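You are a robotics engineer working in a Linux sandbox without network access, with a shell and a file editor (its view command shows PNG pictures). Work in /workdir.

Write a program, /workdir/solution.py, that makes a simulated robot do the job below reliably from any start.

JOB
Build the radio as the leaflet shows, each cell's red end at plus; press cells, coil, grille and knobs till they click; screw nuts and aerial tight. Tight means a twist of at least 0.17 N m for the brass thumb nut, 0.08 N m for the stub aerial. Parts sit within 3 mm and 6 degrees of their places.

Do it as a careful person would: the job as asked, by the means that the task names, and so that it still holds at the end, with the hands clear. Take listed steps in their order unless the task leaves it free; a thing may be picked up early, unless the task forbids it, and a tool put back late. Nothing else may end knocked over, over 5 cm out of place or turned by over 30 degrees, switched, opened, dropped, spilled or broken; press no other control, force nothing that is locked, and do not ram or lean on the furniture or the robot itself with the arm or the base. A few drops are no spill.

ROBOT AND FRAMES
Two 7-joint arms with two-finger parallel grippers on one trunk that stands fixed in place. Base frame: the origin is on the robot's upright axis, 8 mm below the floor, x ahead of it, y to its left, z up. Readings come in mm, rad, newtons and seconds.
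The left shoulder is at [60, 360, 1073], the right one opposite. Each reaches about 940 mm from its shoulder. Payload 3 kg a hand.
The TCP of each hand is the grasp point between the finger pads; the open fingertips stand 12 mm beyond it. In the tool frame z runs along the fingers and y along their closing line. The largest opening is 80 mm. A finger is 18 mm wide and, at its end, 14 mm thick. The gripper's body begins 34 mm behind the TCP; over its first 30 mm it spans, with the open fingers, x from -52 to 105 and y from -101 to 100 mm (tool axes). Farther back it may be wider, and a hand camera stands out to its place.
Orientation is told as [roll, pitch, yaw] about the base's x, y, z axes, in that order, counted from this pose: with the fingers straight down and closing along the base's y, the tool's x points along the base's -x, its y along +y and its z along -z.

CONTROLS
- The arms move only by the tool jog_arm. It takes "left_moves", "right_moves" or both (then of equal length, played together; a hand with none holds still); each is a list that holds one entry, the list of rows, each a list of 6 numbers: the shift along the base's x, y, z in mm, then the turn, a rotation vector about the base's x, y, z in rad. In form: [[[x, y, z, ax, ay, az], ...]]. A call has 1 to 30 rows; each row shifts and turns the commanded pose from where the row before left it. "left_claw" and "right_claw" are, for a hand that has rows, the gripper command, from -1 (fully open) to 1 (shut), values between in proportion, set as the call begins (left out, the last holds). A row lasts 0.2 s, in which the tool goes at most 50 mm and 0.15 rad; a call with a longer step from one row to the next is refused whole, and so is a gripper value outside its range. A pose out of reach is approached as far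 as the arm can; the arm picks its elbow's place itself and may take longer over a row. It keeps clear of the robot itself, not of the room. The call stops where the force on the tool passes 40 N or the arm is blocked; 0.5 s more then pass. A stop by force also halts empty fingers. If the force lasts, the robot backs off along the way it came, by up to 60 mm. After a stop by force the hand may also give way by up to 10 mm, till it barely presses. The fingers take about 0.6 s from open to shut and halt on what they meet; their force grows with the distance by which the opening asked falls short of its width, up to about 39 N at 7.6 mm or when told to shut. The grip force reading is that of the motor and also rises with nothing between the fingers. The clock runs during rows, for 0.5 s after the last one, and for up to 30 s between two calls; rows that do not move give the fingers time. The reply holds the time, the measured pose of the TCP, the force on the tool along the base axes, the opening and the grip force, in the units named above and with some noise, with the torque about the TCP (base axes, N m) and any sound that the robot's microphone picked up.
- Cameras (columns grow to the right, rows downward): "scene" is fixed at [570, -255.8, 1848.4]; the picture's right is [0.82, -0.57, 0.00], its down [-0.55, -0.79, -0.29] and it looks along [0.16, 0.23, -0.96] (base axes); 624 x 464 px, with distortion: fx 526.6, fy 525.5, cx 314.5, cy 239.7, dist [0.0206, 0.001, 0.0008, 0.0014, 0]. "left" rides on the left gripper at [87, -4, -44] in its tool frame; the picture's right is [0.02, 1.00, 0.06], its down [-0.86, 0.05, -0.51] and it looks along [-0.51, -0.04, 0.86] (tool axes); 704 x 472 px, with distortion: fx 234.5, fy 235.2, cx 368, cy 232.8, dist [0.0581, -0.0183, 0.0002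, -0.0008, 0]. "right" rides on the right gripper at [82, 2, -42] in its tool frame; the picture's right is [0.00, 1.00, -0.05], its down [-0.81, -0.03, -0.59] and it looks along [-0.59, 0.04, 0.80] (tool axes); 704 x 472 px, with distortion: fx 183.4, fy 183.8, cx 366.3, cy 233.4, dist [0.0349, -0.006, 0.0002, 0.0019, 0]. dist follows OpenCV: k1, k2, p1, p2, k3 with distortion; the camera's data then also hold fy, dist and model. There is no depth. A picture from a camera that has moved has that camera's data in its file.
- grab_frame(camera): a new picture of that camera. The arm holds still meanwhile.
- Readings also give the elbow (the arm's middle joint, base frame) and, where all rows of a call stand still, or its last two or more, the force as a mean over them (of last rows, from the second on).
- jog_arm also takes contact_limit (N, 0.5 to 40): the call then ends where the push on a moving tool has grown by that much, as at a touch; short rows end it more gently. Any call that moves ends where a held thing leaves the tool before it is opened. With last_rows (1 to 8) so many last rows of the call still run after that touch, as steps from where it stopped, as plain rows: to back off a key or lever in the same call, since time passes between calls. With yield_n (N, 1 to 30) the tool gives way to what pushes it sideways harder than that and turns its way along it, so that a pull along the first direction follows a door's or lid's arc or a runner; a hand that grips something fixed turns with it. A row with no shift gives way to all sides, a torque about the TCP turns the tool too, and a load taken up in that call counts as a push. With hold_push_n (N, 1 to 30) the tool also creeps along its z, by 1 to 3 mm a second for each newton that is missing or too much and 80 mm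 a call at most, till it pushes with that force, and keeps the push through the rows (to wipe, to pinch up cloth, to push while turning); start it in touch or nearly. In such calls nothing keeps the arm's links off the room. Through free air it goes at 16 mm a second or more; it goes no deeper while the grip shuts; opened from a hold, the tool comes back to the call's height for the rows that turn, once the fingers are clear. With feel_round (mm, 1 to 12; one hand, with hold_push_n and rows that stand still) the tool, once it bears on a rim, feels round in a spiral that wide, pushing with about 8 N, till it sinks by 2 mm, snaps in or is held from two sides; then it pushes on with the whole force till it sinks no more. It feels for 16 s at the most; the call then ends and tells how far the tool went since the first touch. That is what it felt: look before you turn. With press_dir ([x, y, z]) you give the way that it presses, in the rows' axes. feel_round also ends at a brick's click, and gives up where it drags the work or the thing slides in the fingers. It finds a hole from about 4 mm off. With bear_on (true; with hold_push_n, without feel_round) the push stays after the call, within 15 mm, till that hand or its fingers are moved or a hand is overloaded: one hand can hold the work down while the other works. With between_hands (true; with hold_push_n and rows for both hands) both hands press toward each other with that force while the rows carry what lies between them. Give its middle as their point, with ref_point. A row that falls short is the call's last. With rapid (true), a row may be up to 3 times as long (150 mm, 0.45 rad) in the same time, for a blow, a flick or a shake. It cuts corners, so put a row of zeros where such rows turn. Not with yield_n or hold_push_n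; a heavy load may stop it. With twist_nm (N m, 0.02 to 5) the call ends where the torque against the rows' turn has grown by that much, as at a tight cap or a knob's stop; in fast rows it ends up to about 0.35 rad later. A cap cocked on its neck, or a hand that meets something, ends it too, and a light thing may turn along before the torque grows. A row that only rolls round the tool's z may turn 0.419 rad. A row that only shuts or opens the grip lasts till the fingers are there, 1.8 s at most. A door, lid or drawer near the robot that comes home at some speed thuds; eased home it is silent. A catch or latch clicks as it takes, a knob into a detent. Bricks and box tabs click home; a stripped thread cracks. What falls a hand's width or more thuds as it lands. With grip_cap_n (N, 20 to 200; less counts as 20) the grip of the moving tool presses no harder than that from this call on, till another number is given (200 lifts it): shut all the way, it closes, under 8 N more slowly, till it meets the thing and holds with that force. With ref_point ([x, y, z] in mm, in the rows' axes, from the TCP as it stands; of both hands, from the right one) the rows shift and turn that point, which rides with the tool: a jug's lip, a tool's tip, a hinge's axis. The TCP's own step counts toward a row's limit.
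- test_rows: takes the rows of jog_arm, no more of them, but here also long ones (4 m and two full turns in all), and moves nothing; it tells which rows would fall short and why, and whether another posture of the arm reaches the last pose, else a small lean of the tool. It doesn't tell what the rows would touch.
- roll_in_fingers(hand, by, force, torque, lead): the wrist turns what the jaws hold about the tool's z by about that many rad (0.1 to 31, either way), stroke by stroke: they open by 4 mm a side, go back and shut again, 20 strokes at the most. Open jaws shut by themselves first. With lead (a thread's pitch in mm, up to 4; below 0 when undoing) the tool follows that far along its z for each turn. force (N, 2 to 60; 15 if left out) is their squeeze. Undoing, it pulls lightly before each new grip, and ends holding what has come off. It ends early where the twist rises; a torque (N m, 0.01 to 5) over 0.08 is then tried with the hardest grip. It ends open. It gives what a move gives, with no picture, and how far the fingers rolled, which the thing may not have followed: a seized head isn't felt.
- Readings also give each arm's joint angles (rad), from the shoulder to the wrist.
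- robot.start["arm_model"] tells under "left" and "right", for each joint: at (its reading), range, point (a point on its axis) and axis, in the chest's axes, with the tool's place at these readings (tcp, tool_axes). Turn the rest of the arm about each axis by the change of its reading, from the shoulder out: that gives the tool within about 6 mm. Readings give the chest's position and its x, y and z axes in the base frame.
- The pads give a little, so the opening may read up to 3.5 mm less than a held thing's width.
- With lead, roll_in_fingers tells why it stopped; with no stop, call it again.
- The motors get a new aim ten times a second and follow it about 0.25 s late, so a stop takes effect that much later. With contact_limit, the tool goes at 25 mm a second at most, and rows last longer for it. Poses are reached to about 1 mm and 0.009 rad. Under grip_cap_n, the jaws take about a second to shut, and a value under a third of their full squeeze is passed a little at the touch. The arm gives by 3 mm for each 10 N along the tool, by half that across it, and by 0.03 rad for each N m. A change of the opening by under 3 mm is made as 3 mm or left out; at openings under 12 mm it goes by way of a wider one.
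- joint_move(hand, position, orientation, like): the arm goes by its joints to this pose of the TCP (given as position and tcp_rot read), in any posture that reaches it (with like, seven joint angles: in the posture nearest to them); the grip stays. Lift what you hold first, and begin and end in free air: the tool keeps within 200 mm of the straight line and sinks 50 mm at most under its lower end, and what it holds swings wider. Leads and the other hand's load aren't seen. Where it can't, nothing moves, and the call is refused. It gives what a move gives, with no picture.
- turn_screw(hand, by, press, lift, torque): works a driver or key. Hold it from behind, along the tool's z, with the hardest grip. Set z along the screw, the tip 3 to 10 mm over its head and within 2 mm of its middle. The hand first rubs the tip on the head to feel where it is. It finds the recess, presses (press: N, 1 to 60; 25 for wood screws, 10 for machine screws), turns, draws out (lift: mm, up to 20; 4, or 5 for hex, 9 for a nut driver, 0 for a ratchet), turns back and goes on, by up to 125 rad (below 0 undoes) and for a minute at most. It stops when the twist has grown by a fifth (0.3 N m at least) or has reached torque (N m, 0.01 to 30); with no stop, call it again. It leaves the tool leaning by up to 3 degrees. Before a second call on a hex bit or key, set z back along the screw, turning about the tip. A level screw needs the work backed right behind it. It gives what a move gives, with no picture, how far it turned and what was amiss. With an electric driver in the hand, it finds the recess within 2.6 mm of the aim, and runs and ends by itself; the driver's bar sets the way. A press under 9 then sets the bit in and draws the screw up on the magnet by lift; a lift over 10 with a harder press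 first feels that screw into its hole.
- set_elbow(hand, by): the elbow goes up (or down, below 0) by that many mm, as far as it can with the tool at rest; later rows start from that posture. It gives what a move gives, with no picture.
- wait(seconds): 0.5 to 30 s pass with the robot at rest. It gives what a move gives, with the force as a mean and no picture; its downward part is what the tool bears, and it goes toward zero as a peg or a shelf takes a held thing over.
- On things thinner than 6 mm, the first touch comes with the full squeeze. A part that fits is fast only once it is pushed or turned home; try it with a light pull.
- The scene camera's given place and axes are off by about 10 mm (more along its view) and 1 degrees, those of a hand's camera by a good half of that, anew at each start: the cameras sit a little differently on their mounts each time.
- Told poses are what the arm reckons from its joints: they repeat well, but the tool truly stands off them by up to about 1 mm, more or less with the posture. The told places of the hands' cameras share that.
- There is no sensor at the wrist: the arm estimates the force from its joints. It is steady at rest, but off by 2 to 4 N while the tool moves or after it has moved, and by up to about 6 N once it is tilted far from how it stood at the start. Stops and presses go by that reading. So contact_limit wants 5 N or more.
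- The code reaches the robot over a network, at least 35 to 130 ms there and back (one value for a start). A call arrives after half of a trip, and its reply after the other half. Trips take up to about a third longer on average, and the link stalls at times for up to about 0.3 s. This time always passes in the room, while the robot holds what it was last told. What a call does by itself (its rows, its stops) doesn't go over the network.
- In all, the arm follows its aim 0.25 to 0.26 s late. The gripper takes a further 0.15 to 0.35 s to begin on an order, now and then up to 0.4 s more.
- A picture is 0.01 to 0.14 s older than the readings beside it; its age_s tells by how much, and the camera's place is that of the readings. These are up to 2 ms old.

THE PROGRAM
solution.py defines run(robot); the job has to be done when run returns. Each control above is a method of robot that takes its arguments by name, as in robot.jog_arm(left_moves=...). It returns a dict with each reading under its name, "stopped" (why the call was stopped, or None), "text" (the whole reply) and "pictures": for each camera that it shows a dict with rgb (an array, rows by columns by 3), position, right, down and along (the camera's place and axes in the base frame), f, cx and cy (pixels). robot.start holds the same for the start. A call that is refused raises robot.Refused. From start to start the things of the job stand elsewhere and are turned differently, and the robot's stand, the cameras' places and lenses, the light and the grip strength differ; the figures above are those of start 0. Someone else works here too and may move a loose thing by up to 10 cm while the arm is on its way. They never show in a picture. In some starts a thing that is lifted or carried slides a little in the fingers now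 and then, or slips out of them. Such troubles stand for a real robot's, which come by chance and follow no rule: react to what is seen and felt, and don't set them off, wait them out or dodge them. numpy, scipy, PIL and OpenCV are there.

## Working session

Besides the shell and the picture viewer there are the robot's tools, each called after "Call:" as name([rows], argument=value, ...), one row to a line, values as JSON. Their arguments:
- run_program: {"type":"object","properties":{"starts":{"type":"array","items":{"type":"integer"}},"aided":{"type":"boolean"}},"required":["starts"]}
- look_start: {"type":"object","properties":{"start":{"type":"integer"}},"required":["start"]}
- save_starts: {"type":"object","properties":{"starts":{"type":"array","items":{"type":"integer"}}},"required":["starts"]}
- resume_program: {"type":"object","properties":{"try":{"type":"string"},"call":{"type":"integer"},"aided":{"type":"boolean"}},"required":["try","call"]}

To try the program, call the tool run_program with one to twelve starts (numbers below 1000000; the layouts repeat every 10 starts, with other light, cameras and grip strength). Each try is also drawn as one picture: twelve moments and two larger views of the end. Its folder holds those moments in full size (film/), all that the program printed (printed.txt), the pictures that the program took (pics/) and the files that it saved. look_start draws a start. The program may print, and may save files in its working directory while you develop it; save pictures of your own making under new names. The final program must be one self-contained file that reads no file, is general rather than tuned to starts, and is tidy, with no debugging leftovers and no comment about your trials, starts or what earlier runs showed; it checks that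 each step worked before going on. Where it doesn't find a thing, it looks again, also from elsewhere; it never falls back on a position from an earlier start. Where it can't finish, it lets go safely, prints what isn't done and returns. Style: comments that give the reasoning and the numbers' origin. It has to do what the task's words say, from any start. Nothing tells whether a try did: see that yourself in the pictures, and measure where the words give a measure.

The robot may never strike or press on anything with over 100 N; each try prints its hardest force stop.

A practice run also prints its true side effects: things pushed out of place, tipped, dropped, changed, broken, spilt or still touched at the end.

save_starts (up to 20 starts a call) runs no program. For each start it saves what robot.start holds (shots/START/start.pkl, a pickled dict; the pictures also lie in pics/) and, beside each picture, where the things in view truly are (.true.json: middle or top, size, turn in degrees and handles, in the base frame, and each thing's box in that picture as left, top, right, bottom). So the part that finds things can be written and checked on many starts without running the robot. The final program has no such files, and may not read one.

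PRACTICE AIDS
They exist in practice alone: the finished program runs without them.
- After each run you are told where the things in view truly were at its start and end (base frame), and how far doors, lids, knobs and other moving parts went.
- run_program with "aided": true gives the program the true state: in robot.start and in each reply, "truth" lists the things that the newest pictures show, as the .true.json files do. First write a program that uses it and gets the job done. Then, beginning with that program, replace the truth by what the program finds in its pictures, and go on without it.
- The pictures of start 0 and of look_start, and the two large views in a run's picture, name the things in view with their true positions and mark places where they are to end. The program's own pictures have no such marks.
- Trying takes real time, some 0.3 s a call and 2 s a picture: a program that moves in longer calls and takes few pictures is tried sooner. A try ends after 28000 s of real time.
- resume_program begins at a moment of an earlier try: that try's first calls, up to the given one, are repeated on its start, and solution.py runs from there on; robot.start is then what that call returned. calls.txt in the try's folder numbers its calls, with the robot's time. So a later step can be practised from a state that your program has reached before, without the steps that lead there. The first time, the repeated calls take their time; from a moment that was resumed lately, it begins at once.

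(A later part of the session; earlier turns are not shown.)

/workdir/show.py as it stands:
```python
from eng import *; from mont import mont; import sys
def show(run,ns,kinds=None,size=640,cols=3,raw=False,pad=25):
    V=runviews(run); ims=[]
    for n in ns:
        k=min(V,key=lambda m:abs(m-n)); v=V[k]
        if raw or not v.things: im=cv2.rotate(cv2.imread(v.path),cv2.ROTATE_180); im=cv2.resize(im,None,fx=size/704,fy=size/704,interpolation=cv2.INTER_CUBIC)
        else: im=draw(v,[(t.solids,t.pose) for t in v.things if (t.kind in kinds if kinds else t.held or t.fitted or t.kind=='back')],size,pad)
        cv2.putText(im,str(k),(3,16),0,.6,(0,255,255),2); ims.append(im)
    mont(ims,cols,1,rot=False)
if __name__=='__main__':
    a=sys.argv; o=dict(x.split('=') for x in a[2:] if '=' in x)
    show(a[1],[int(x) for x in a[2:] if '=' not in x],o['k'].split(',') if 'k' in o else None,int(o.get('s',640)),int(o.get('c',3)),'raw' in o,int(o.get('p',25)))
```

```bash
cd /workdir && for s in 0 4 5 7 8; do echo "== $s"; grep " roll " runs/022_start$s/log.txt | head -19 | sed -E "s/\{'by': ([0-9.]+), 'lead': 1.0, 'torque': ([0-9.]+)\}/\1 \2/; s/ j\[[^]]*\]//; s/ F \[[^]]*\]//; s/ g [0-9.]+//" | cut -c1-230 | sed -E 's/\[[-0-9.]+, [-0-9.]+, ([-0-9.]+)\]/\1/g'; done; python3 show.py 022_start4 380 429 627 785 826 1058 raw=1
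```

```text
== 0
423 roll right  18.85 0.3 -> 686.3 800.6 rpy -1.389 op 37.7 fingers rolled: 18.675 | strokes: 7
429 roll right  18.85 0.3 -> 768.9 798.4 rpy -0.665 op 38.1 fingers rolled: 18.274 | strokes: 8 | stopped: the twist at the wrist rose to the torque asked for
454 roll right  18.85 0.3 -> 862.0 800.1 rpy -1.745 op 36.0 fingers rolled: 18.5 | strokes: 7
461 roll right  18.85 0.3 -> 936.5 797.6 rpy -1.913 op 38.4 fingers rolled: 18.675 | strokes: 7
466 roll right  9.42 0.3 -> 958.2 798.2 rpy 1.161 op 38.4 fingers rolled: 0.785 | strokes: 2 | stopped: the twist at the wrist rose to the torque asked for
613 roll right  12.3 0.15 -> 1219.5 829.4 rpy 1.56 op 18.7 fingers rolled: 12.305 | strokes: 6
619 roll right  18.53 0.15 -> 1226.5 832.3 rpy 1.316 op 0.0 fingers rolled: 0.0 | strokes: 0 | stopped: the jaws are shut, and hold nothing
696 roll right  11.41 0.15 -> 1422.3 830.1 rpy 1.284 op 18.7 fingers rolled: 6.283 | strokes: 6 | stopped: the twist at the wrist rose to the torque asked for
== 4
600 roll right  18.85 0.3 -> 1014.7 796.2 rpy -1.73 op 38.2 fingers rolled: 18.85 | strokes: 7
606 roll right  18.85 0.3 -> 1086.3 794.9 rpy -1.539 op 37.4 fingers rolled: 18.675 | strokes: 7
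616 roll right  9.42 0.3 -> 1124.2 793.5 rpy -0.768 op 38.6 fingers rolled: 1.85 | strokes: 4 | stopped: the twist at the wrist rose to the torque asked for
763 roll right  18.85 0.3 -> 1429.9 797.1 rpy -1.806 op 38.2 fingers rolled: 18.675 | strokes: 7
772 roll right  18.85 0.3 -> 1505.3 793.6 rpy -1.799 op 37.8 fingers rolled: 18.675 | strokes: 7
782 roll right  9.42 0.3 -> 1532.5 793.3 rpy 0.021 op 37.8 fingers rolled: 1.117 | strokes: 3 | stopped: the twist at the wrist rose to the torque asked for
1014 roll right  18.85 0.15 -> 1929.0 826.4 rpy -1.368 op 18.7 fingers rolled: 18.5 | strokes: 7
1024 roll right  9.42 0.15 -> 1985.5 824.7 rpy 1.433 op 18.7 fingers rolled: 9.425 | strokes: 5
1034 roll right  9.42 0.15 -> 2039.4 825.5 rpy 1.438 op 18.7 fingers rolled: 9.425 | strokes: 5
1043 roll right  9.42 0.15 -> 2089.2 825.6 rpy 1.431 op 18.7 fingers rolled: 9.425 | strokes: 5
1049 roll right  9.42 0.15 -> 2136.1 824.8 rpy 1.433 op 18.7 fingers rolled: 9.425 | strokes: 5
1055 roll right  9.42 0.15 -> 2184.4 825.5 rpy 1.445 op 18.7 fingers rolled: 9.425 | strokes: 5
1063 roll right  12.67 0.15 -> 2219.1 824.8 rpy 0.536 op 18.7 fingers rolled: 3.962 | strokes: 4 | stopped: the twist at the wrist rose to the torque asked for
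1115 roll right  9.42 0.15 -> 2367.1 825.6 rpy 1.305 op 18.7 fingers rolled: 9.425 | strokes: 5
1125 roll right  9.42 0.15 -> 2419.9 825.0 rpy 1.297 op 18.7 fingers rolled: 9.425 | strokes: 5
1130 roll right  9.42 0.15 -> 2467.4 825.2 rpy 1.298 op 18.7 fingers rolled: 9.425 | strokes: 5
1140 roll right  9.42 0.15 -> 2520.8 825.5 rpy 1.311 op 18.7 fingers rolled: 9.425 | strokes: 5
1145 roll right  9.42 0.15 -> 2568.6 825.3 rpy 1.307 op 18.7 fingers rolled: 9.425 | strokes: 5
1153 roll right  9.42 0.15 -> 2620.1 826.9 rpy 1.306 op 18.7 fingers rolled: 9.425 | strokes: 5
== 5
523 roll right  18.85 0.3 -> 835.4 787.9 rpy -1.442 op 38.2 fingers rolled: 18.5 | strokes: 7
528 roll right  18.85 0.3 -> 907.4 785.4 rpy -1.44 op 37.7 fingers rolled: 18.5 | strokes: 7
538 roll right  9.42 0.3 -> 965.9 785.9 rpy 1.639 op 38.7 fingers rolled: 6.004 | strokes: 6 | stopped: the twist at the wrist rose to the torque asked for
== 7
528 roll left  18.85 0.3 -> 857.0 796.6 rpy 1.888 op 37.8 fingers rolled: 18.675 | strokes: 7
536 roll left  18.85 0.3 -> 932.2 793.1 rpy 1.892 op 37.8 fingers rolled: 18.675 | strokes: 7
541 roll left  10.27 0.3 -> 1013.6 793.7 rpy 2.758 op 37.4 fingers rolled: 8.203 | strokes: 10
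546 roll left  10.17 0.3 -> 1049.5 793.3 rpy -1.623 op 37.4 fingers rolled: 3.299 | strokes: 4 | stopped: the twist at the wrist rose to the torque asked for
576 roll right  18.85 0.3 -> 1151.1 797.6 rpy -1.866 op 38.2 fingers rolled: 18.5 | strokes: 7
586 roll right  18.85 0.3 -> 1225.4 795.0 rpy -1.869 op 35.9 fingers rolled: 18.5 | strokes: 7
593 roll right  9.42 0.3 -> 1306.7 793.2 rpy 2.908 op 38.6 fingers rolled: 8.133 | strokes: 8 | stopped: the twist at the wrist rose to the torque asked for
779 roll right  18.85 0.15 -> 1663.4 824.0 rpy -1.422 op 18.7 fingers rolled: 18.326 | strokes: 7
784 roll right  9.42 0.15 -> 1717.0 827.4 rpy 1.183 op 18.7 fingers rolled: 9.425 | strokes: 5
794 roll right  9.42 0.15 -> 1770.1 825.7 rpy 1.177 op 18.7 fingers rolled: 9.425 | strokes: 5
799 roll right  9.42 0.15 -> 1817.9 825.9 rpy 1.192 op 18.7 fingers rolled: 9.425 | strokes: 5
804 roll right  17.45 0.15 -> 1880.5 826.8 rpy -1.429 op 18.7 fingers rolled: 15.184 | strokes: 6
810 roll right  9.42 0.15 -> 1934.2 825.1 rpy 1.182 op 18.7 fingers rolled: 9.425 | strokes: 5
820 roll right  9.42 0.15 -> 1987.6 825.7 rpy 1.201 op 18.7 fingers rolled: 9.425 | strokes: 5
830 roll right  10.76 0.15 -> 2043.8 826.6 rpy -0.138 op 18.7 fingers rolled: 10.751 | strokes: 5
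882 roll right  9.85 0.15 -> 2194.5 825.1 rpy 0.878 op 18.7 fingers rolled: 9.844 | strokes: 5
887 roll right  15.33 0.15 -> 2262.5 826.7 rpy -1.316 op 18.7 fingers rolled: 15.184 | strokes: 6
893 roll right  13.55 0.15 -> 2332.7 827.1 rpy 0.323 op 18.7 fingers rolled: 13.544 | strokes: 6
902 roll right  9.97 0.15 -> 2390.3 826.3 rpy 0.755 op 18.7 fingers rolled: 9.966 | strokes: 5
== 8
340 roll right  18.85 0.3 -> 547.9 790.4 rpy -1.311 op 38.1 fingers rolled: 18.5 | strokes: 7
350 roll right  18.85 0.3 -> 623.7 786.9 rpy -1.291 op 36.8 fingers rolled: 18.5 | strokes: 7
359 roll right  9.42 0.3 -> 649.4 786.8 rpy 1.335 op 37.8 fingers rolled: 0.96 | strokes: 2 | stopped: the twist at the wrist rose to the torque asked for
387 roll right  18.85 0.3 -> 743.8 790.6 rpy -1.561 op 38.1 fingers rolled: 18.5 | strokes: 7
396 roll right  18.85 0.3 -> 818.2 787.6 rpy -1.562 op 36.8 fingers rolled: 18.5 | strokes: 7
404 roll right  9.42 0.3 -> 843.9 786.8 rpy 0.958 op 38.4 fingers rolled: 1.1 | strokes: 2 | stopped: the twist at the wrist rose to the torque asked for
571 roll left  9.42 0.15 -> 1136.0 818.9 rpy -1.134 op 18.6 fingers rolled: 9.425 | strokes: 5
677 roll left  18.85 0.15 -> 1378.9 816.9 rpy 2.356 op 18.9 fingers rolled: 18.5 | strokes: 7
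687 roll left  12.62 0.15 -> 1448.4 820.0 rpy -1.18 op 18.6 fingers rolled: 12.619 | strokes: 6
692 roll left  9.42 0.15 -> 1479.0 818.8 rpy -1.681 op 18.6 fingers rolled: 3.491 | strokes: 4 | stopped: it turns too hard, or the strokes slip, at about 0.14 N m
```

View /workdir/v/a.png

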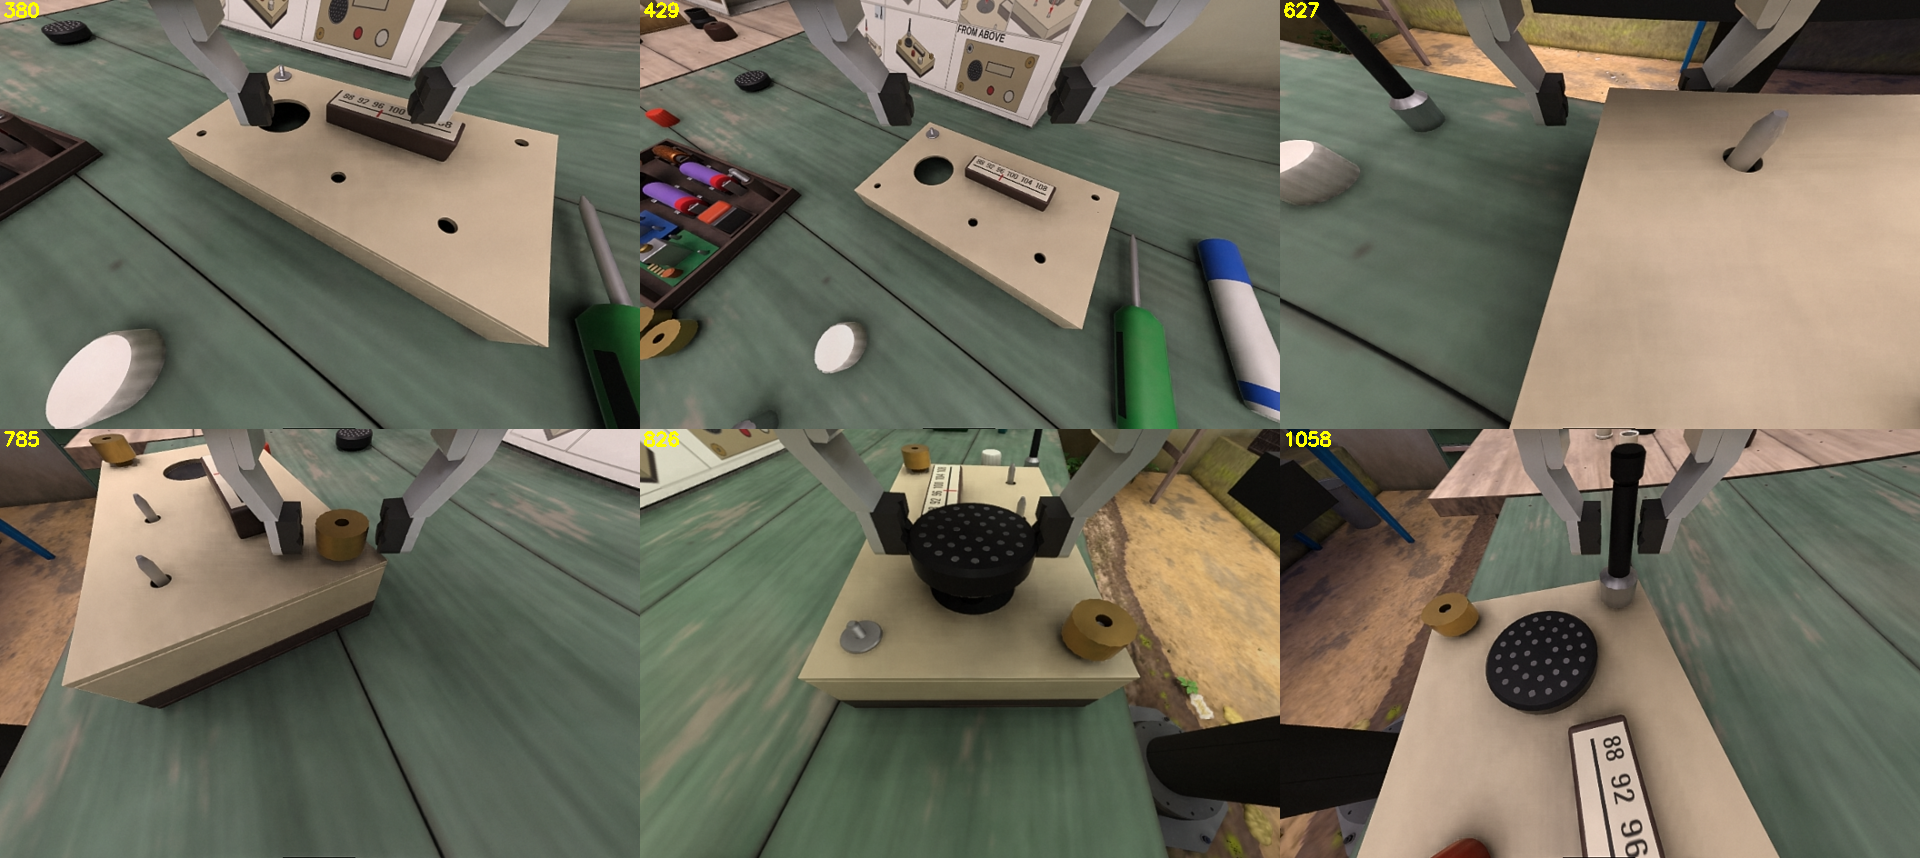

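```bash
cd /workdir && ls && wc -l src/*.py && cat build.sh devrun.py
```

```text
__pycache__
ba0.py
build.sh
cal008.pkl
cal1.py
cal20020.pkl
col008.pkl
col1.py
col2.py
col3.py
det1.py
det2.py
det3.py
devlib.py
devrun.py
ed.py
eng.py
ex1.py
ex2.py
ex3.py
ex4.py
ex5.py
ex6.py
ex_base.py
geo1.py
geo2.py
geo3.py
geo4.py
lay.py
lay2.py
mont.py
pics
plan_view.py
planv.py
runs
shots
show.py
solution.py
src
src_ctx3
src_ctx4
start0
t.py
tum1.py
tum2.py
tumcache.pkl
v
   213 src/p1_geom.py
   104 src/p2_models.py
   492 src/p3_vision.py
   185 src/p4_motion.py
   194 src/p5_bench.py
   365 src/p6_hands.py
   249 src/p7_job.py
   254 src/p8_build.py
  2056 total
#!/bin/bash
# build.sh [extra files]: concatenates the sources into solution.py
cd /workdir; cat src/p*.py "$@" > solution.py; python3 -m py_compile solution.py


# ---- dev only
import pickle, json, os, time, traceback
def extra(r): return ' | '.join(l for l in r['text'].split('\n') if l.strip() and not re.match(r'(left_|right_|chest|left j|right j|time)',l))
def brief(r,h):
    return '%s j%s %s rpy %s F %s op %s g %s %s'%(r['time'],np.round(r[h+'_joint angles'][:3],1).tolist(),r[h+'_position'],r[h+'_tcp_rot'],r[h+'_wrist_force'],r[h+'_opening'],r[h+'_grip_force'],extra(r)[:260])
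_call=Arms.call; NCALL=[0]; LOG=open('log.txt','w')
def _logged(self,control,**a):
    r=_call(self,control,**a); NCALL[0]+=1
    h=a.get('hand') or a.get('camera') or ('left' if 'left_moves' in a else 'right')
    rows=a.get(h+'_moves'); o={k:(round(v,2) if isinstance(v,float) else v) for k,v in a.items() if not k.endswith('_moves') and k not in('press_dir','hand','camera')}
    LOG.write('%d %s %s %s %s -> %s\n'%(NCALL[0],control[:4],h,'%dr %s'%(len(rows[0]),np.round(np.sum(rows[0],0),2).tolist()) if rows else '',o or '',brief(r,h) if control!='grab_frame' and 'time' in r else '')); LOG.flush()
    return r
Arms.call=_logged
_print=print
def note(*a): _print('   # [%d]'%NCALL[0],*a,file=LOG); LOG.flush()
def print(*a,**k):
    _print('[%d]'%NCALL[0],*[str(x)[:170] for x in a],**k); note('!!',*a)
_look=Bench.look
def _look2(self,hand):
    v=_look(self,hand)
    pickle.dump(dict(tool=v.tool,opening=self.arms.opening(hand),hand=hand,mount=v.lens.mount,colour=v.lens.bench_colour,level=self.level,bias=v.lens.bias,things=[(t.kind,t.pose,bool(t.fitted),isinstance(t.carrier,functools.partial)) for t in self.things]),open('view%04d.pkl'%NCALL[0],'wb'))
    return v
Bench.look=_look2
def snap(B):
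    b=B.bench
    pickle.dump(dict(n=NCALL[0],aim=B.arms.aim,lenses={h:(l.mount,l.bench_colour,l.bias) for h,l in B.arms.lenses.items()},level=b.level,clutter=b.clutter,bare=b.bare,home=B.home,things=[(t.kind,t.pose,t.fitted and tuple(t.fitted)) for t in b.things],todo=[tuple(s) for s in B.todo]),open('snap%04d.pkl'%NCALL[0],'wb'))
def restore(B,d):
    b=B.bench; NCALL[0]=d['n']; B.arms.aim=d['aim']; b.level=d['level']; b.clutter=d['clutter']; b.bare=d['bare']
    b.ground=Ground([],*WORK_AREA,b.level,5); B.todo=[Step(*s) for s in d['todo']]; B.home=d['home']
    for h,(m,c,z) in d['lenses'].items(): L=B.arms.lenses[h]; L.mount=m; L.bench_colour=c; L.bias=z
    for k,p,f in d['things']:
        t=Thing(k,p); b.things.append(t)
        if f: t.fitted=Step(*f); t.put(p,B.on_radio)
R=lambda x,n=1: np.round(x,n).tolist()
def _wrap(cls,name,before=None,after=None):
    f=getattr(cls,name)
    def g(self,*a,**k):
        m=before(self,*a,**k) if before else None
        r=f(self,*a,**k)
        if after: after(self,m,r,*a,**k)
        return r
    setattr(cls,name,g)
LAST={}
_fm=fit_model
def fit_model(*a,**k):
    r=_fm(*a,**k); LAST['s']=(LAST.get('s',[])+[round(r[1],2)])[-3:]; return r
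_ex=examine
def examine(*a,**k):
    r=_ex(*a,**k); LAST['q']=(R(r[0][:3,3]-a[2][:3,3]),round(r[1],2)); return r
_cal=calibrate
def calibrate(*a):
    r=_cal(*a); LAST['c']=round(r[2],2); return r
_et=examine_tumbled
def examine_tumbled(*a,**k):
    r=_et(*a,**k); LAST['q']=(R(r[0][:3,3]-a[2][:3,3]),round(r[1],2),'at',R(r[0][:3,3]),'tilt',R(tilt_of(r[0]),2)); return r
_wrap(Bench,'refit',None,lambda s,m,r,v,t,reach: (reach!=4 or LAST['q'][1]<.4) and note('refit',t.kind,*LAST['q']))
_wrap(Builder,'find_at',None,lambda s,m,r,k,p: note('FIND',k,R(p,0),r,*LAST['q'][1:]))
_wrap(Bench,'review',None,lambda s,m,r,v: note('REVIEW missing',s.missing(),'new',[(t.kind,*map(int,t.place[:2])) for t in r]))
_wrap(Builder,'learn_lens',None,lambda s,m,r,h,*a: note('calibrated',h,R(s.arms.lenses[h].mount[:3,3]),R(r[0][:3,3]),LAST['c']))
_wrap(Builder,'check_hold',lambda s,h,v:s.held[h].pose,lambda s,m,r,h,v: note('hold',R((inv(v.tool)@s.held[h].pose-inv(v.tool)@m)[:3,3]),R(turn_between(m,s.held[h].pose),3),LAST['s']))
_wrap(Builder,'measure_radio',lambda s,*a:s.back.pose,lambda s,m,r,*a: note('radio',R(s.back.place-m[:3,3]),LAST['s'][-1]))
_wrap(Builder,'measure_seated',None,lambda s,m,r,v,t,seat,h: note('seated',t.kind,R((inv(s.back.pose@seat)@t.pose)[:3,3]),LAST['s'][-1]))
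_wrap(Builder,'take',lambda s,t,g: note('take',t.kind,g.hand,R(t.place,0),'lean',R(lean_of(t.pose@g.local),2),R(lean_of(g.local),2),R(g.local[:3,3])),lambda s,m,r,t,g: note('took',g.width,s.arms.opening(g.hand)))
_wrap(Builder,'shift',lambda s,t,*a: note('SHIFT',t.kind,R(t.place,0)),lambda s,m,r,t,*a: note('shifted to',R(t.place,0)))
_wrap(Builder,'clear_the_way',None,lambda s,m,r,t,*a: note('GOAL',t.kind,R(t.place,0),'->',R(r[:3,3],0)))
_wrap(Builder,'fit',lambda s,st:(snap(s),note('STEP',st.kind,'cpu',round(time.process_time()))))
_wrap(Builder,'place_radio',lambda s:snap(s))
_wrap(Builder,'height_over',None,lambda s,m,r,t,seat: LAST.get('h')!=round(r,1) and (LAST.update(h=round(r,1)),note('height',t.kind,R((inv(s.back.pose@seat)@t.pose)[:3,3]))))
_wrap(Builder,'insert',lambda s,*a:LAST.update(n=NCALL[0]),lambda s,m,r,st,*a: note('INSERTED',st.kind,'calls',NCALL[0]-LAST['n']))
def resume(path):
    def build(self):
        restore(self,pickle.load(open(path,'rb')))
        if len(self.todo)==len(STEPS): self.attempt(lambda _: self.place_radio())
        while self.todo:
            self.attempt(lambda _: self.fit(self.todo[0])); self.todo.pop(0)
    Builder.build=build
```

```bash
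cd /workdir && cat src/p1_geom.py src/p2_models.py
```

```text
import collections
import functools
import itertools
import re

import cv2
import numpy as np
from scipy.spatial.transform import Rotation

# ---------------------------------------------------------------- frames
# Lengths are in mm, angles in rad, forces in N. A pose is a 4 x 4 matrix.

UP = np.array([0.0, 0.0, 1.0])


def frame(xyz=(0, 0, 0), turn=(0, 0, 0)):
    """The pose at xyz, turned by a rotation vector."""
    pose = np.eye(4)
    pose[:3, :3] = cv2.Rodrigues(np.array(turn, float))[0]
    pose[:3, 3] = xyz
    return pose


def flat(x, y, z, yaw=0.0):
    """A level pose."""
    return frame((x, y, z), (0, 0, yaw))


def inv(pose):
    back = np.eye(4)
    back[:3, :3] = pose[:3, :3].T
    back[:3, 3] = -pose[:3, :3].T @ pose[:3, 3]
    return back


def apply(pose, points):
    return np.asarray(points, float) @ pose[:3, :3].T + pose[:3, 3]


def raised(pose, height):
    return frame((0, 0, height)) @ pose


def yaw_of(pose):
    return float(np.arctan2(pose[1, 0], pose[0, 0]))


def tilt_of(pose):
    return float(np.arccos(np.clip(pose[2, 2], -1, 1)))


def turn_between(start, end):
    """The rotation vector, in base axes, that takes one pose's axes to the other's."""
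    return Rotation.from_matrix(end[:3, :3] @ start[:3, :3].T).as_rotvec()


def wrap(angle, period=2 * np.pi):
    return (angle + period / 2) % period - period / 2


def length(vectors):
    return np.linalg.norm(vectors, axis=-1)


def unit(vectors):
    return vectors / (length(vectors)[..., None] + 1e-12)


def spaced(low, high, step):
    """Middles of equal pieces, each about a step long."""
    count = max(1, int(round((high - low) / step)))
    return low + (np.arange(count) + 0.5) * (high - low) / count


# ---------------------------------------------------------------- solids


class Solid:
    """A box, or a round body about its z, with its foot on z = 0 of its own frame.

    size is the half width along x and y; a round body's size is its radius at foot and top.
    paint names the colour of side and top. edges tells which edges show well in pictures:
    t the top ones, s the upright ones or a round body's outline, f those at the foot, and
    n only the near half of the top (a hole, whose far wall blurs its rim).
    """

    def __init__(self, pose, size, height, is_round, paint, edges):
        self.pose, self.back = pose, inv(pose)
        self.size, self.height = np.array(size, float), float(height)
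        self.is_round, self.edges = is_round, edges
        self.paint = paint if isinstance(paint, tuple) else (paint, paint)
        self.middle = apply(pose, (0, 0, height / 2))
        self.radius = np.hypot(max(size) if is_round else np.hypot(*size), height / 2)

    def rim(self, level, step):
        """Points round the foot (level 0) or top (level 1), with their outward directions."""
        if self.is_round:
            radius = self.size[0] + level * (self.size[1] - self.size[0])
            angles = spaced(0, 2 * np.pi, min(0.6, step / radius))
            outward = np.c_[np.cos(angles), np.sin(angles), 0 * angles]
            return outward * radius + UP * level * self.height, outward
        points, outward = [], []
        for axis, sign in itertools.product((0, 1), (-1, 1)):
            # Blur rounds off the corners, so the last 0.8 mm of an edge is left out.
            reach = max(self.size[1 - axis] - 0.8, 0.01)
            along = spaced(-reach, reach, step)
            normal = np.eye(3)[axis] * sign
            points.append(normal * self.size[axis] + np.outer(along, np.eye(3)[1 - axis]))
            outward.append(np.tile(normal, (len(along), 1)))
        return np.vstack(points) + UP * level * self.height, np.vstack(outward)

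    def edge_points(self, eye, step):
        """Points on the edges as seen from eye, and the edges' directions there."""
        eye = apply(self.back, eye)
        points, ways = [np.zeros((0, 3))], [np.zeros((0, 3))]
        for code, level in (("t", 1), ("f", 0), ("n", 1)):
            if code in self.edges:
                rim, outward = self.rim(level, step)
                keep = np.sum((eye - rim) * outward, 1) > (-5 if code == "n" else -np.inf)
                points.append(rim[keep])
                ways.append(np.cross(UP, outward[keep]))
        if "s" in self.edges:
            levels = spaced(0.08, 0.92, step / self.height)[:, None]
            for foot, top in self.upright_edges(eye):
                points.append(foot + levels * (top - foot))
                ways.append(np.tile(unit(top - foot), (len(levels), 1)))
        return apply(self.pose, np.vstack(points)), np.vstack(ways) @ self.pose[:3, :3].T

    def upright_edges(self, eye):
        lift = UP * self.height
        if not self.is_round:
            feet = [np.r_[self.size * signs, 0] for signs in itertools.product((-1, 1), repeat=2)]
            return [(foot, foot + lift) for foot in feet]
        # The outline of a cone runs where the view grazes it.
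        widening = (self.size[1] - self.size[0]) / self.height
        graze = (self.size[0] + widening * eye[2]) / (np.hypot(eye[0], eye[1]) + 1e-9)
        if abs(graze) >= 1:
            return []
        angles = np.arctan2(eye[1], eye[0]) + np.arccos(graze) * np.array([-1, 1])
        outward = np.c_[np.cos(angles), np.sin(angles), 0 * angles]
        return [(way * self.size[0], way * self.size[1] + lift) for way in outward]

    def face_points(self, step):
        """Points spread over the faces, their outward directions, and whether they lie on the top."""
        wide = (max(self.size),) * 2 if self.is_round else self.size
        grid = np.array([(x, y, 0) for x in spaced(-wide[0], wide[0], step)
                         for y in spaced(-wide[1], wide[1], step)])
        foot, top = (grid[length(grid) < radius] if self.is_round else grid for radius in self.size)
        faces = [(top + UP * self.height, 0 * top + UP)]
        if self.height > 0.5:
            faces += [(foot, 0 * foot - UP)]
        if self.height > 2:
            faces += [self.rim(level, step) for level in spaced(0, 1, step / self.height)]
        points, outward = (np.vstack(column) for column in zip(*faces))
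        return apply(self.pose, points), outward @ self.pose[:3, :3].T, np.arange(len(points)) < len(top)

    def blocks(self, eye, points, margin=-0.2):
        """Whether the solid, grown by margin, stands between eye and each point."""
        start = apply(self.back, eye) - UP * self.height / 2
        way = (points - eye) @ self.pose[:3, :3] + 1e-9
        half = np.r_[self.size, self.height / 2] + margin
        if self.is_round:
            half[:2] = self.size.min() + margin
        if half.min() <= 0:
            return np.zeros(len(points), bool)
        first, second = (-half - start) / way, (half - start) / way
        enter, leave = np.minimum(first, second), np.maximum(first, second)
        if self.is_round:
            square = np.sum(way[:, :2] ** 2, 1)
            nearest = -(way[:, :2] @ start[:2]) / square
            room = nearest ** 2 - (start[:2] @ start[:2] - half[0] ** 2) / square
            chord = np.where(room > 0, np.sqrt(np.abs(room)), -1.0)
            enter[:, :2], leave[:, :2] = (nearest - chord)[:, None], (nearest + chord)[:, None]
        return np.maximum(enter.max(1), 0) < np.minimum(leave.min(1), 1)

    def distance(self, points):
        """How far each point lies outside the solid (below 0: inside)."""
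        local = apply(self.back, points)
        upward = np.abs(local[:, 2] - self.height / 2) - self.height / 2
        if self.is_round:
            beyond = np.c_[length(local[:, :2]) - self.size.max(), upward]
        else:
            beyond = np.c_[np.abs(local[:, :2]) - self.size, upward]
        return length(np.maximum(beyond, 0)) + np.minimum(beyond.max(1), 0)


def box(x, y, wide, deep, foot, top, paint=None, edges=""):
    return Solid(frame((x, y, foot)), (wide / 2, deep / 2), top - foot, False, paint, edges)


def disc(x, y, diameter, foot, top, paint=None, edges=""):
    """An upright round body; with two diameters (foot, top) it is a cone."""
    radii = np.ones(2) * diameter / 2
    return Solid(frame((x, y, foot)), radii, top - foot, True, paint, edges)


def rod(start, end, diameter, paint=None, edges=""):
    """A round body that lies along the x axis."""
    pose = frame((start, 0, 0), (0, np.pi / 2, 0))
    return Solid(pose, (diameter / 2,) * 2, end - start, True, paint, edges)


def hidden(solids, eye, points, margin=-0.2):
    """Whether any of the solids hides each point from eye."""
    covered = np.zeros(len(points), bool)
    sight = unit(points - eye)
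    for solid in solids:
        toward = solid.middle - eye
        passing = toward @ toward - (sight @ toward) ** 2
        near = np.flatnonzero(~covered & (passing < (solid.radius + abs(margin) * 2) ** 2))
        if len(near):
            covered[near] = solid.blocks(eye, points[near], margin)
    return covered


# ---------------------------------------------------------------- the parts
# Shapes were measured from close pictures, to about 0.2 mm. Each part's frame has its origin
# in the middle of its underside (cell and coil: on the axis). The shells' x runs along the
# long side from the speaker to the choke, their y toward the coil.

POSTS = ((-102, -52), (102, 52))
SHAFTS = {"blue board": (12, -36), "green board": (78, -36)}
PEG_SPAN = {"blue board": 17, "green board": 22}
CELL_ROWS = (43, 8)
CELL_X, COIL_AT, SPEAKER_AT, CHOKE_AT, AERIAL_AT = 20, (-62, 50), (-62, 0), (90, 12), (-100, 50)
FLOOR, RIM, FACE = 4.0, 15.0, 28.4  # back shell's floor and rim; front shell's face over its edge


def back_shell():
    solids = [box(0, 0, 240, 140, 0, FLOOR, "brown")]
    solids += [box(0, y, 240, 3.6, FLOOR, RIM, "brown", "t") for y in (-68.2, 68.2)]
    solids += [box(x, 0, 3.6, 133, FLOOR, RIM, "brown", "t") for x in (-118.2, 118.2)]
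    for post in POSTS:
        solids += [disc(*post, 12, FLOOR, 41, "brown", "s"), disc(*post, 5.8, 41, 57, None, "s")]
    for name, (x, y) in SHAFTS.items():
        solids += [box(x, y, 51.8, 35.8, FLOOR, 7, (None, name.split()[0]), "t")]
        solids += [disc(x + side * PEG_SPAN[name], y + 12, 4, 7, 15, None, "s") for side in (-1, 1)]
    corners = list(itertools.product((-1, 1), repeat=2))
    for y in CELL_ROWS:
        solids += [box(CELL_X, y, 29, 13, FLOOR, FLOOR + 0.3, None, "t")]  # the minus and plus label
        solids += [box(CELL_X + side * 34.4, y, 2.2, 10, FLOOR, 23.7, None, "t") for side in (-1, 1)]
        solids += [box(CELL_X + a * 19.5, y + b * 10.9, 6, 3, FLOOR, 20, None, "t") for a, b in corners]
    x, y = COIL_AT
    solids += [box(x + side * 27.9, y, 2.2, 10, FLOOR, 22.2, None, "t") for side in (-1, 1)]
    solids += [box(x + a * 15.6, y + b * 9.9, 6, 3, FLOOR, 19, None, "t") for a, b in corners]
    solids += [disc(*SPEAKER_AT, 35.5, FLOOR, 16.3, None, "s"), disc(*SPEAKER_AT, 29.7, 16.3, 16.4, None, "t")]
    solids += [box(*CHOKE_AT, 35.3, 31.2, FLOOR, 10.7, None, "t"), box(*CHOKE_AT, 30.2, 26.1, 10.7, 10.8, None, "t")]
    return solids


def front_shell():
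    solids = [box(0, 0, 240, 140, 0, FACE, (None, "pale"), "tsf"),
              box(20, 20, 94, 24, FACE, 43.4), box(20, 20, 90, 20, 43.4, 43.5, None, "t")]  # the dial and its scale
    holes = [(*SPEAKER_AT, 46.7)] + [(*at, 7.3) for at in POSTS] + [(*at, 9.3) for at in SHAFTS.values()]
    solids += [disc(x, y, width, FACE, FACE + 0.1, None, "n") for x, y, width in holes]
    return solids + [disc(*AERIAL_AT, 18.2, FACE, 29.4, None, "t"), disc(*AERIAL_AT, 5, 29.4, 38, None, "s")]


def board(name):
    return [box(0, 0, 56, 40, 0, 1.6, name.split()[0], "t"), box(0, 0, 17.8, 17.8, 1.6, 21.2, None, "ts"),
            disc(0, 0, 8.5, 21.2, 24), disc(0, 0, 6, 24, 50, None, "s"),
            disc(20, -11, 8, 1.6, 9, None, "ts"), box(-19.5, -12.3, 10.5, 7, 1.6, 4.3, None, "t")] + [
                disc(side * PEG_SPAN[name], 12, 5.1, 1.6, 1.7, None, "n") for side in (-1, 1)]


MODELS = {
    "back": back_shell(),
    "front": front_shell(),
    "coil": [rod(-19, 19, 15.5, "copper", "s"), rod(-26, -19, 10, None, "sf"), rod(19, 26, 10, None, "st")],
    "cell": [rod(-31.9, 21.5, 17.9, "purple", "sf"), rod(21.5, 31.2, 17.7, "red", "stf")],
    "choke": [box(0, 0, 27.5, 23.5, 0, 22.8, ("grey", None), "tsf"), box(0, 0, 17, 23, 22.8, 25.8, (None, "orange"), "t")],
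    "speaker": [disc(0, 0, 27, 0, 19.4, "black", "sf"), disc(0, 0, 56, 19.4, 28.7, None, "tsf"),
                disc(0, 0, 50.4, 28.7, 28.8, "black", "t")],
    "blue board": board("blue board"),
    "green board": board("green board"),
    "nut": [disc(0, 0, 14, 0, 4, "brass", "f"), disc(0, 0, 24.6, 4, 14.6, "brass", "tsf"), disc(0, 0, 6.3, 14.6, 14.7, None, "t")],
    "grille": [disc(0, 0, 45, 0, 5.6, "black", "f"), disc(0, 0, 55.4, 5.6, 14.4, "black", "tsf")],
    "red knob": [disc(0, 0, (24.5, 20.4), 0, 17.6, "red", "tsf")],
    "white knob": [disc(0, 0, (32.4, 28.2), 0, 17.6, ("whitish", "pale"), "tsf")],
    "aerial": [disc(0, 0, 22.8, 0, 15.3, None, "tsf"), disc(0, 0, (22, 13), 15.3, 18.5),
               disc(0, 0, 11.3, 18.5, 63, "black", "sf"), disc(0, 0, 12.6, 63, 69, "black", "ts")],
}
REST = {"coil": 7.5, "cell": 8.5}  # the two rods, and the height of their axes over the bench
FLIPPED = ("front", "blue board", "green board")  # these look much alike when turned half round
# One simple body round each part, for planning.
OUTLINES = {
    "back": box(0, 0, 240, 140, 0, 57), "front": box(0, 0, 240, 140, 0, 44),
    "coil": box(0, 0, 52, 15.5, -7.5, 7.5), "cell": box(0, 0, 65, 18, -8.5, 8.5), "choke": box(0, 0, 28, 24, 0, 27),
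    "blue board": box(0, 0, 56, 40, 0, 50), "green board": box(0, 0, 56, 40, 0, 50),
    "speaker": disc(0, 0, 56, 0, 29), "grille": disc(0, 0, 56, 0, 16), "nut": disc(0, 0, 25, 0, 15),
    "red knob": disc(0, 0, 24.5, 0, 18), "white knob": disc(0, 0, 32.4, 0, 18), "aerial": disc(0, 0, 23, 0, 70),
}


@functools.cache
def skin_of(kind):
    return np.vstack([solid.face_points(3 if solid.radius < 60 else 5)[0] for solid in MODELS[kind]])


def heights_of(kind, pose):
    """How high the points of a part's skin lie."""
    return skin_of(kind) @ pose[2, :3] + pose[2, 3]


@functools.cache
def gripper(opening):
    """The hand in the tool frame: its body, then the fingers, which slant outward over the pads."""
    solids = [box(0, 0, 40, 202, -50, -34), box(0, 0, 60, 202, -105, -50), box(-37, 0, 33, 32, -84, -44)]
    for side in (-1, 1):
        solids += [box(0, side * (opening / 2 + (inner + outer) / 2), 18, outer - inner, *span)
                   for inner, outer, span in ((0, 14.5, (-6, 12)), (3, 20, (-14, -6)), (7, 26.5, (-34, -14)))]
    return solids


def whole_hand(opening):
    """The same with camera and wrist, which the camera itself never sees."""
    return [box(96, 0, 40, 40, -85, -45), disc(0, 0, 100, -260, -105)] + gripper(round(opening))
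```

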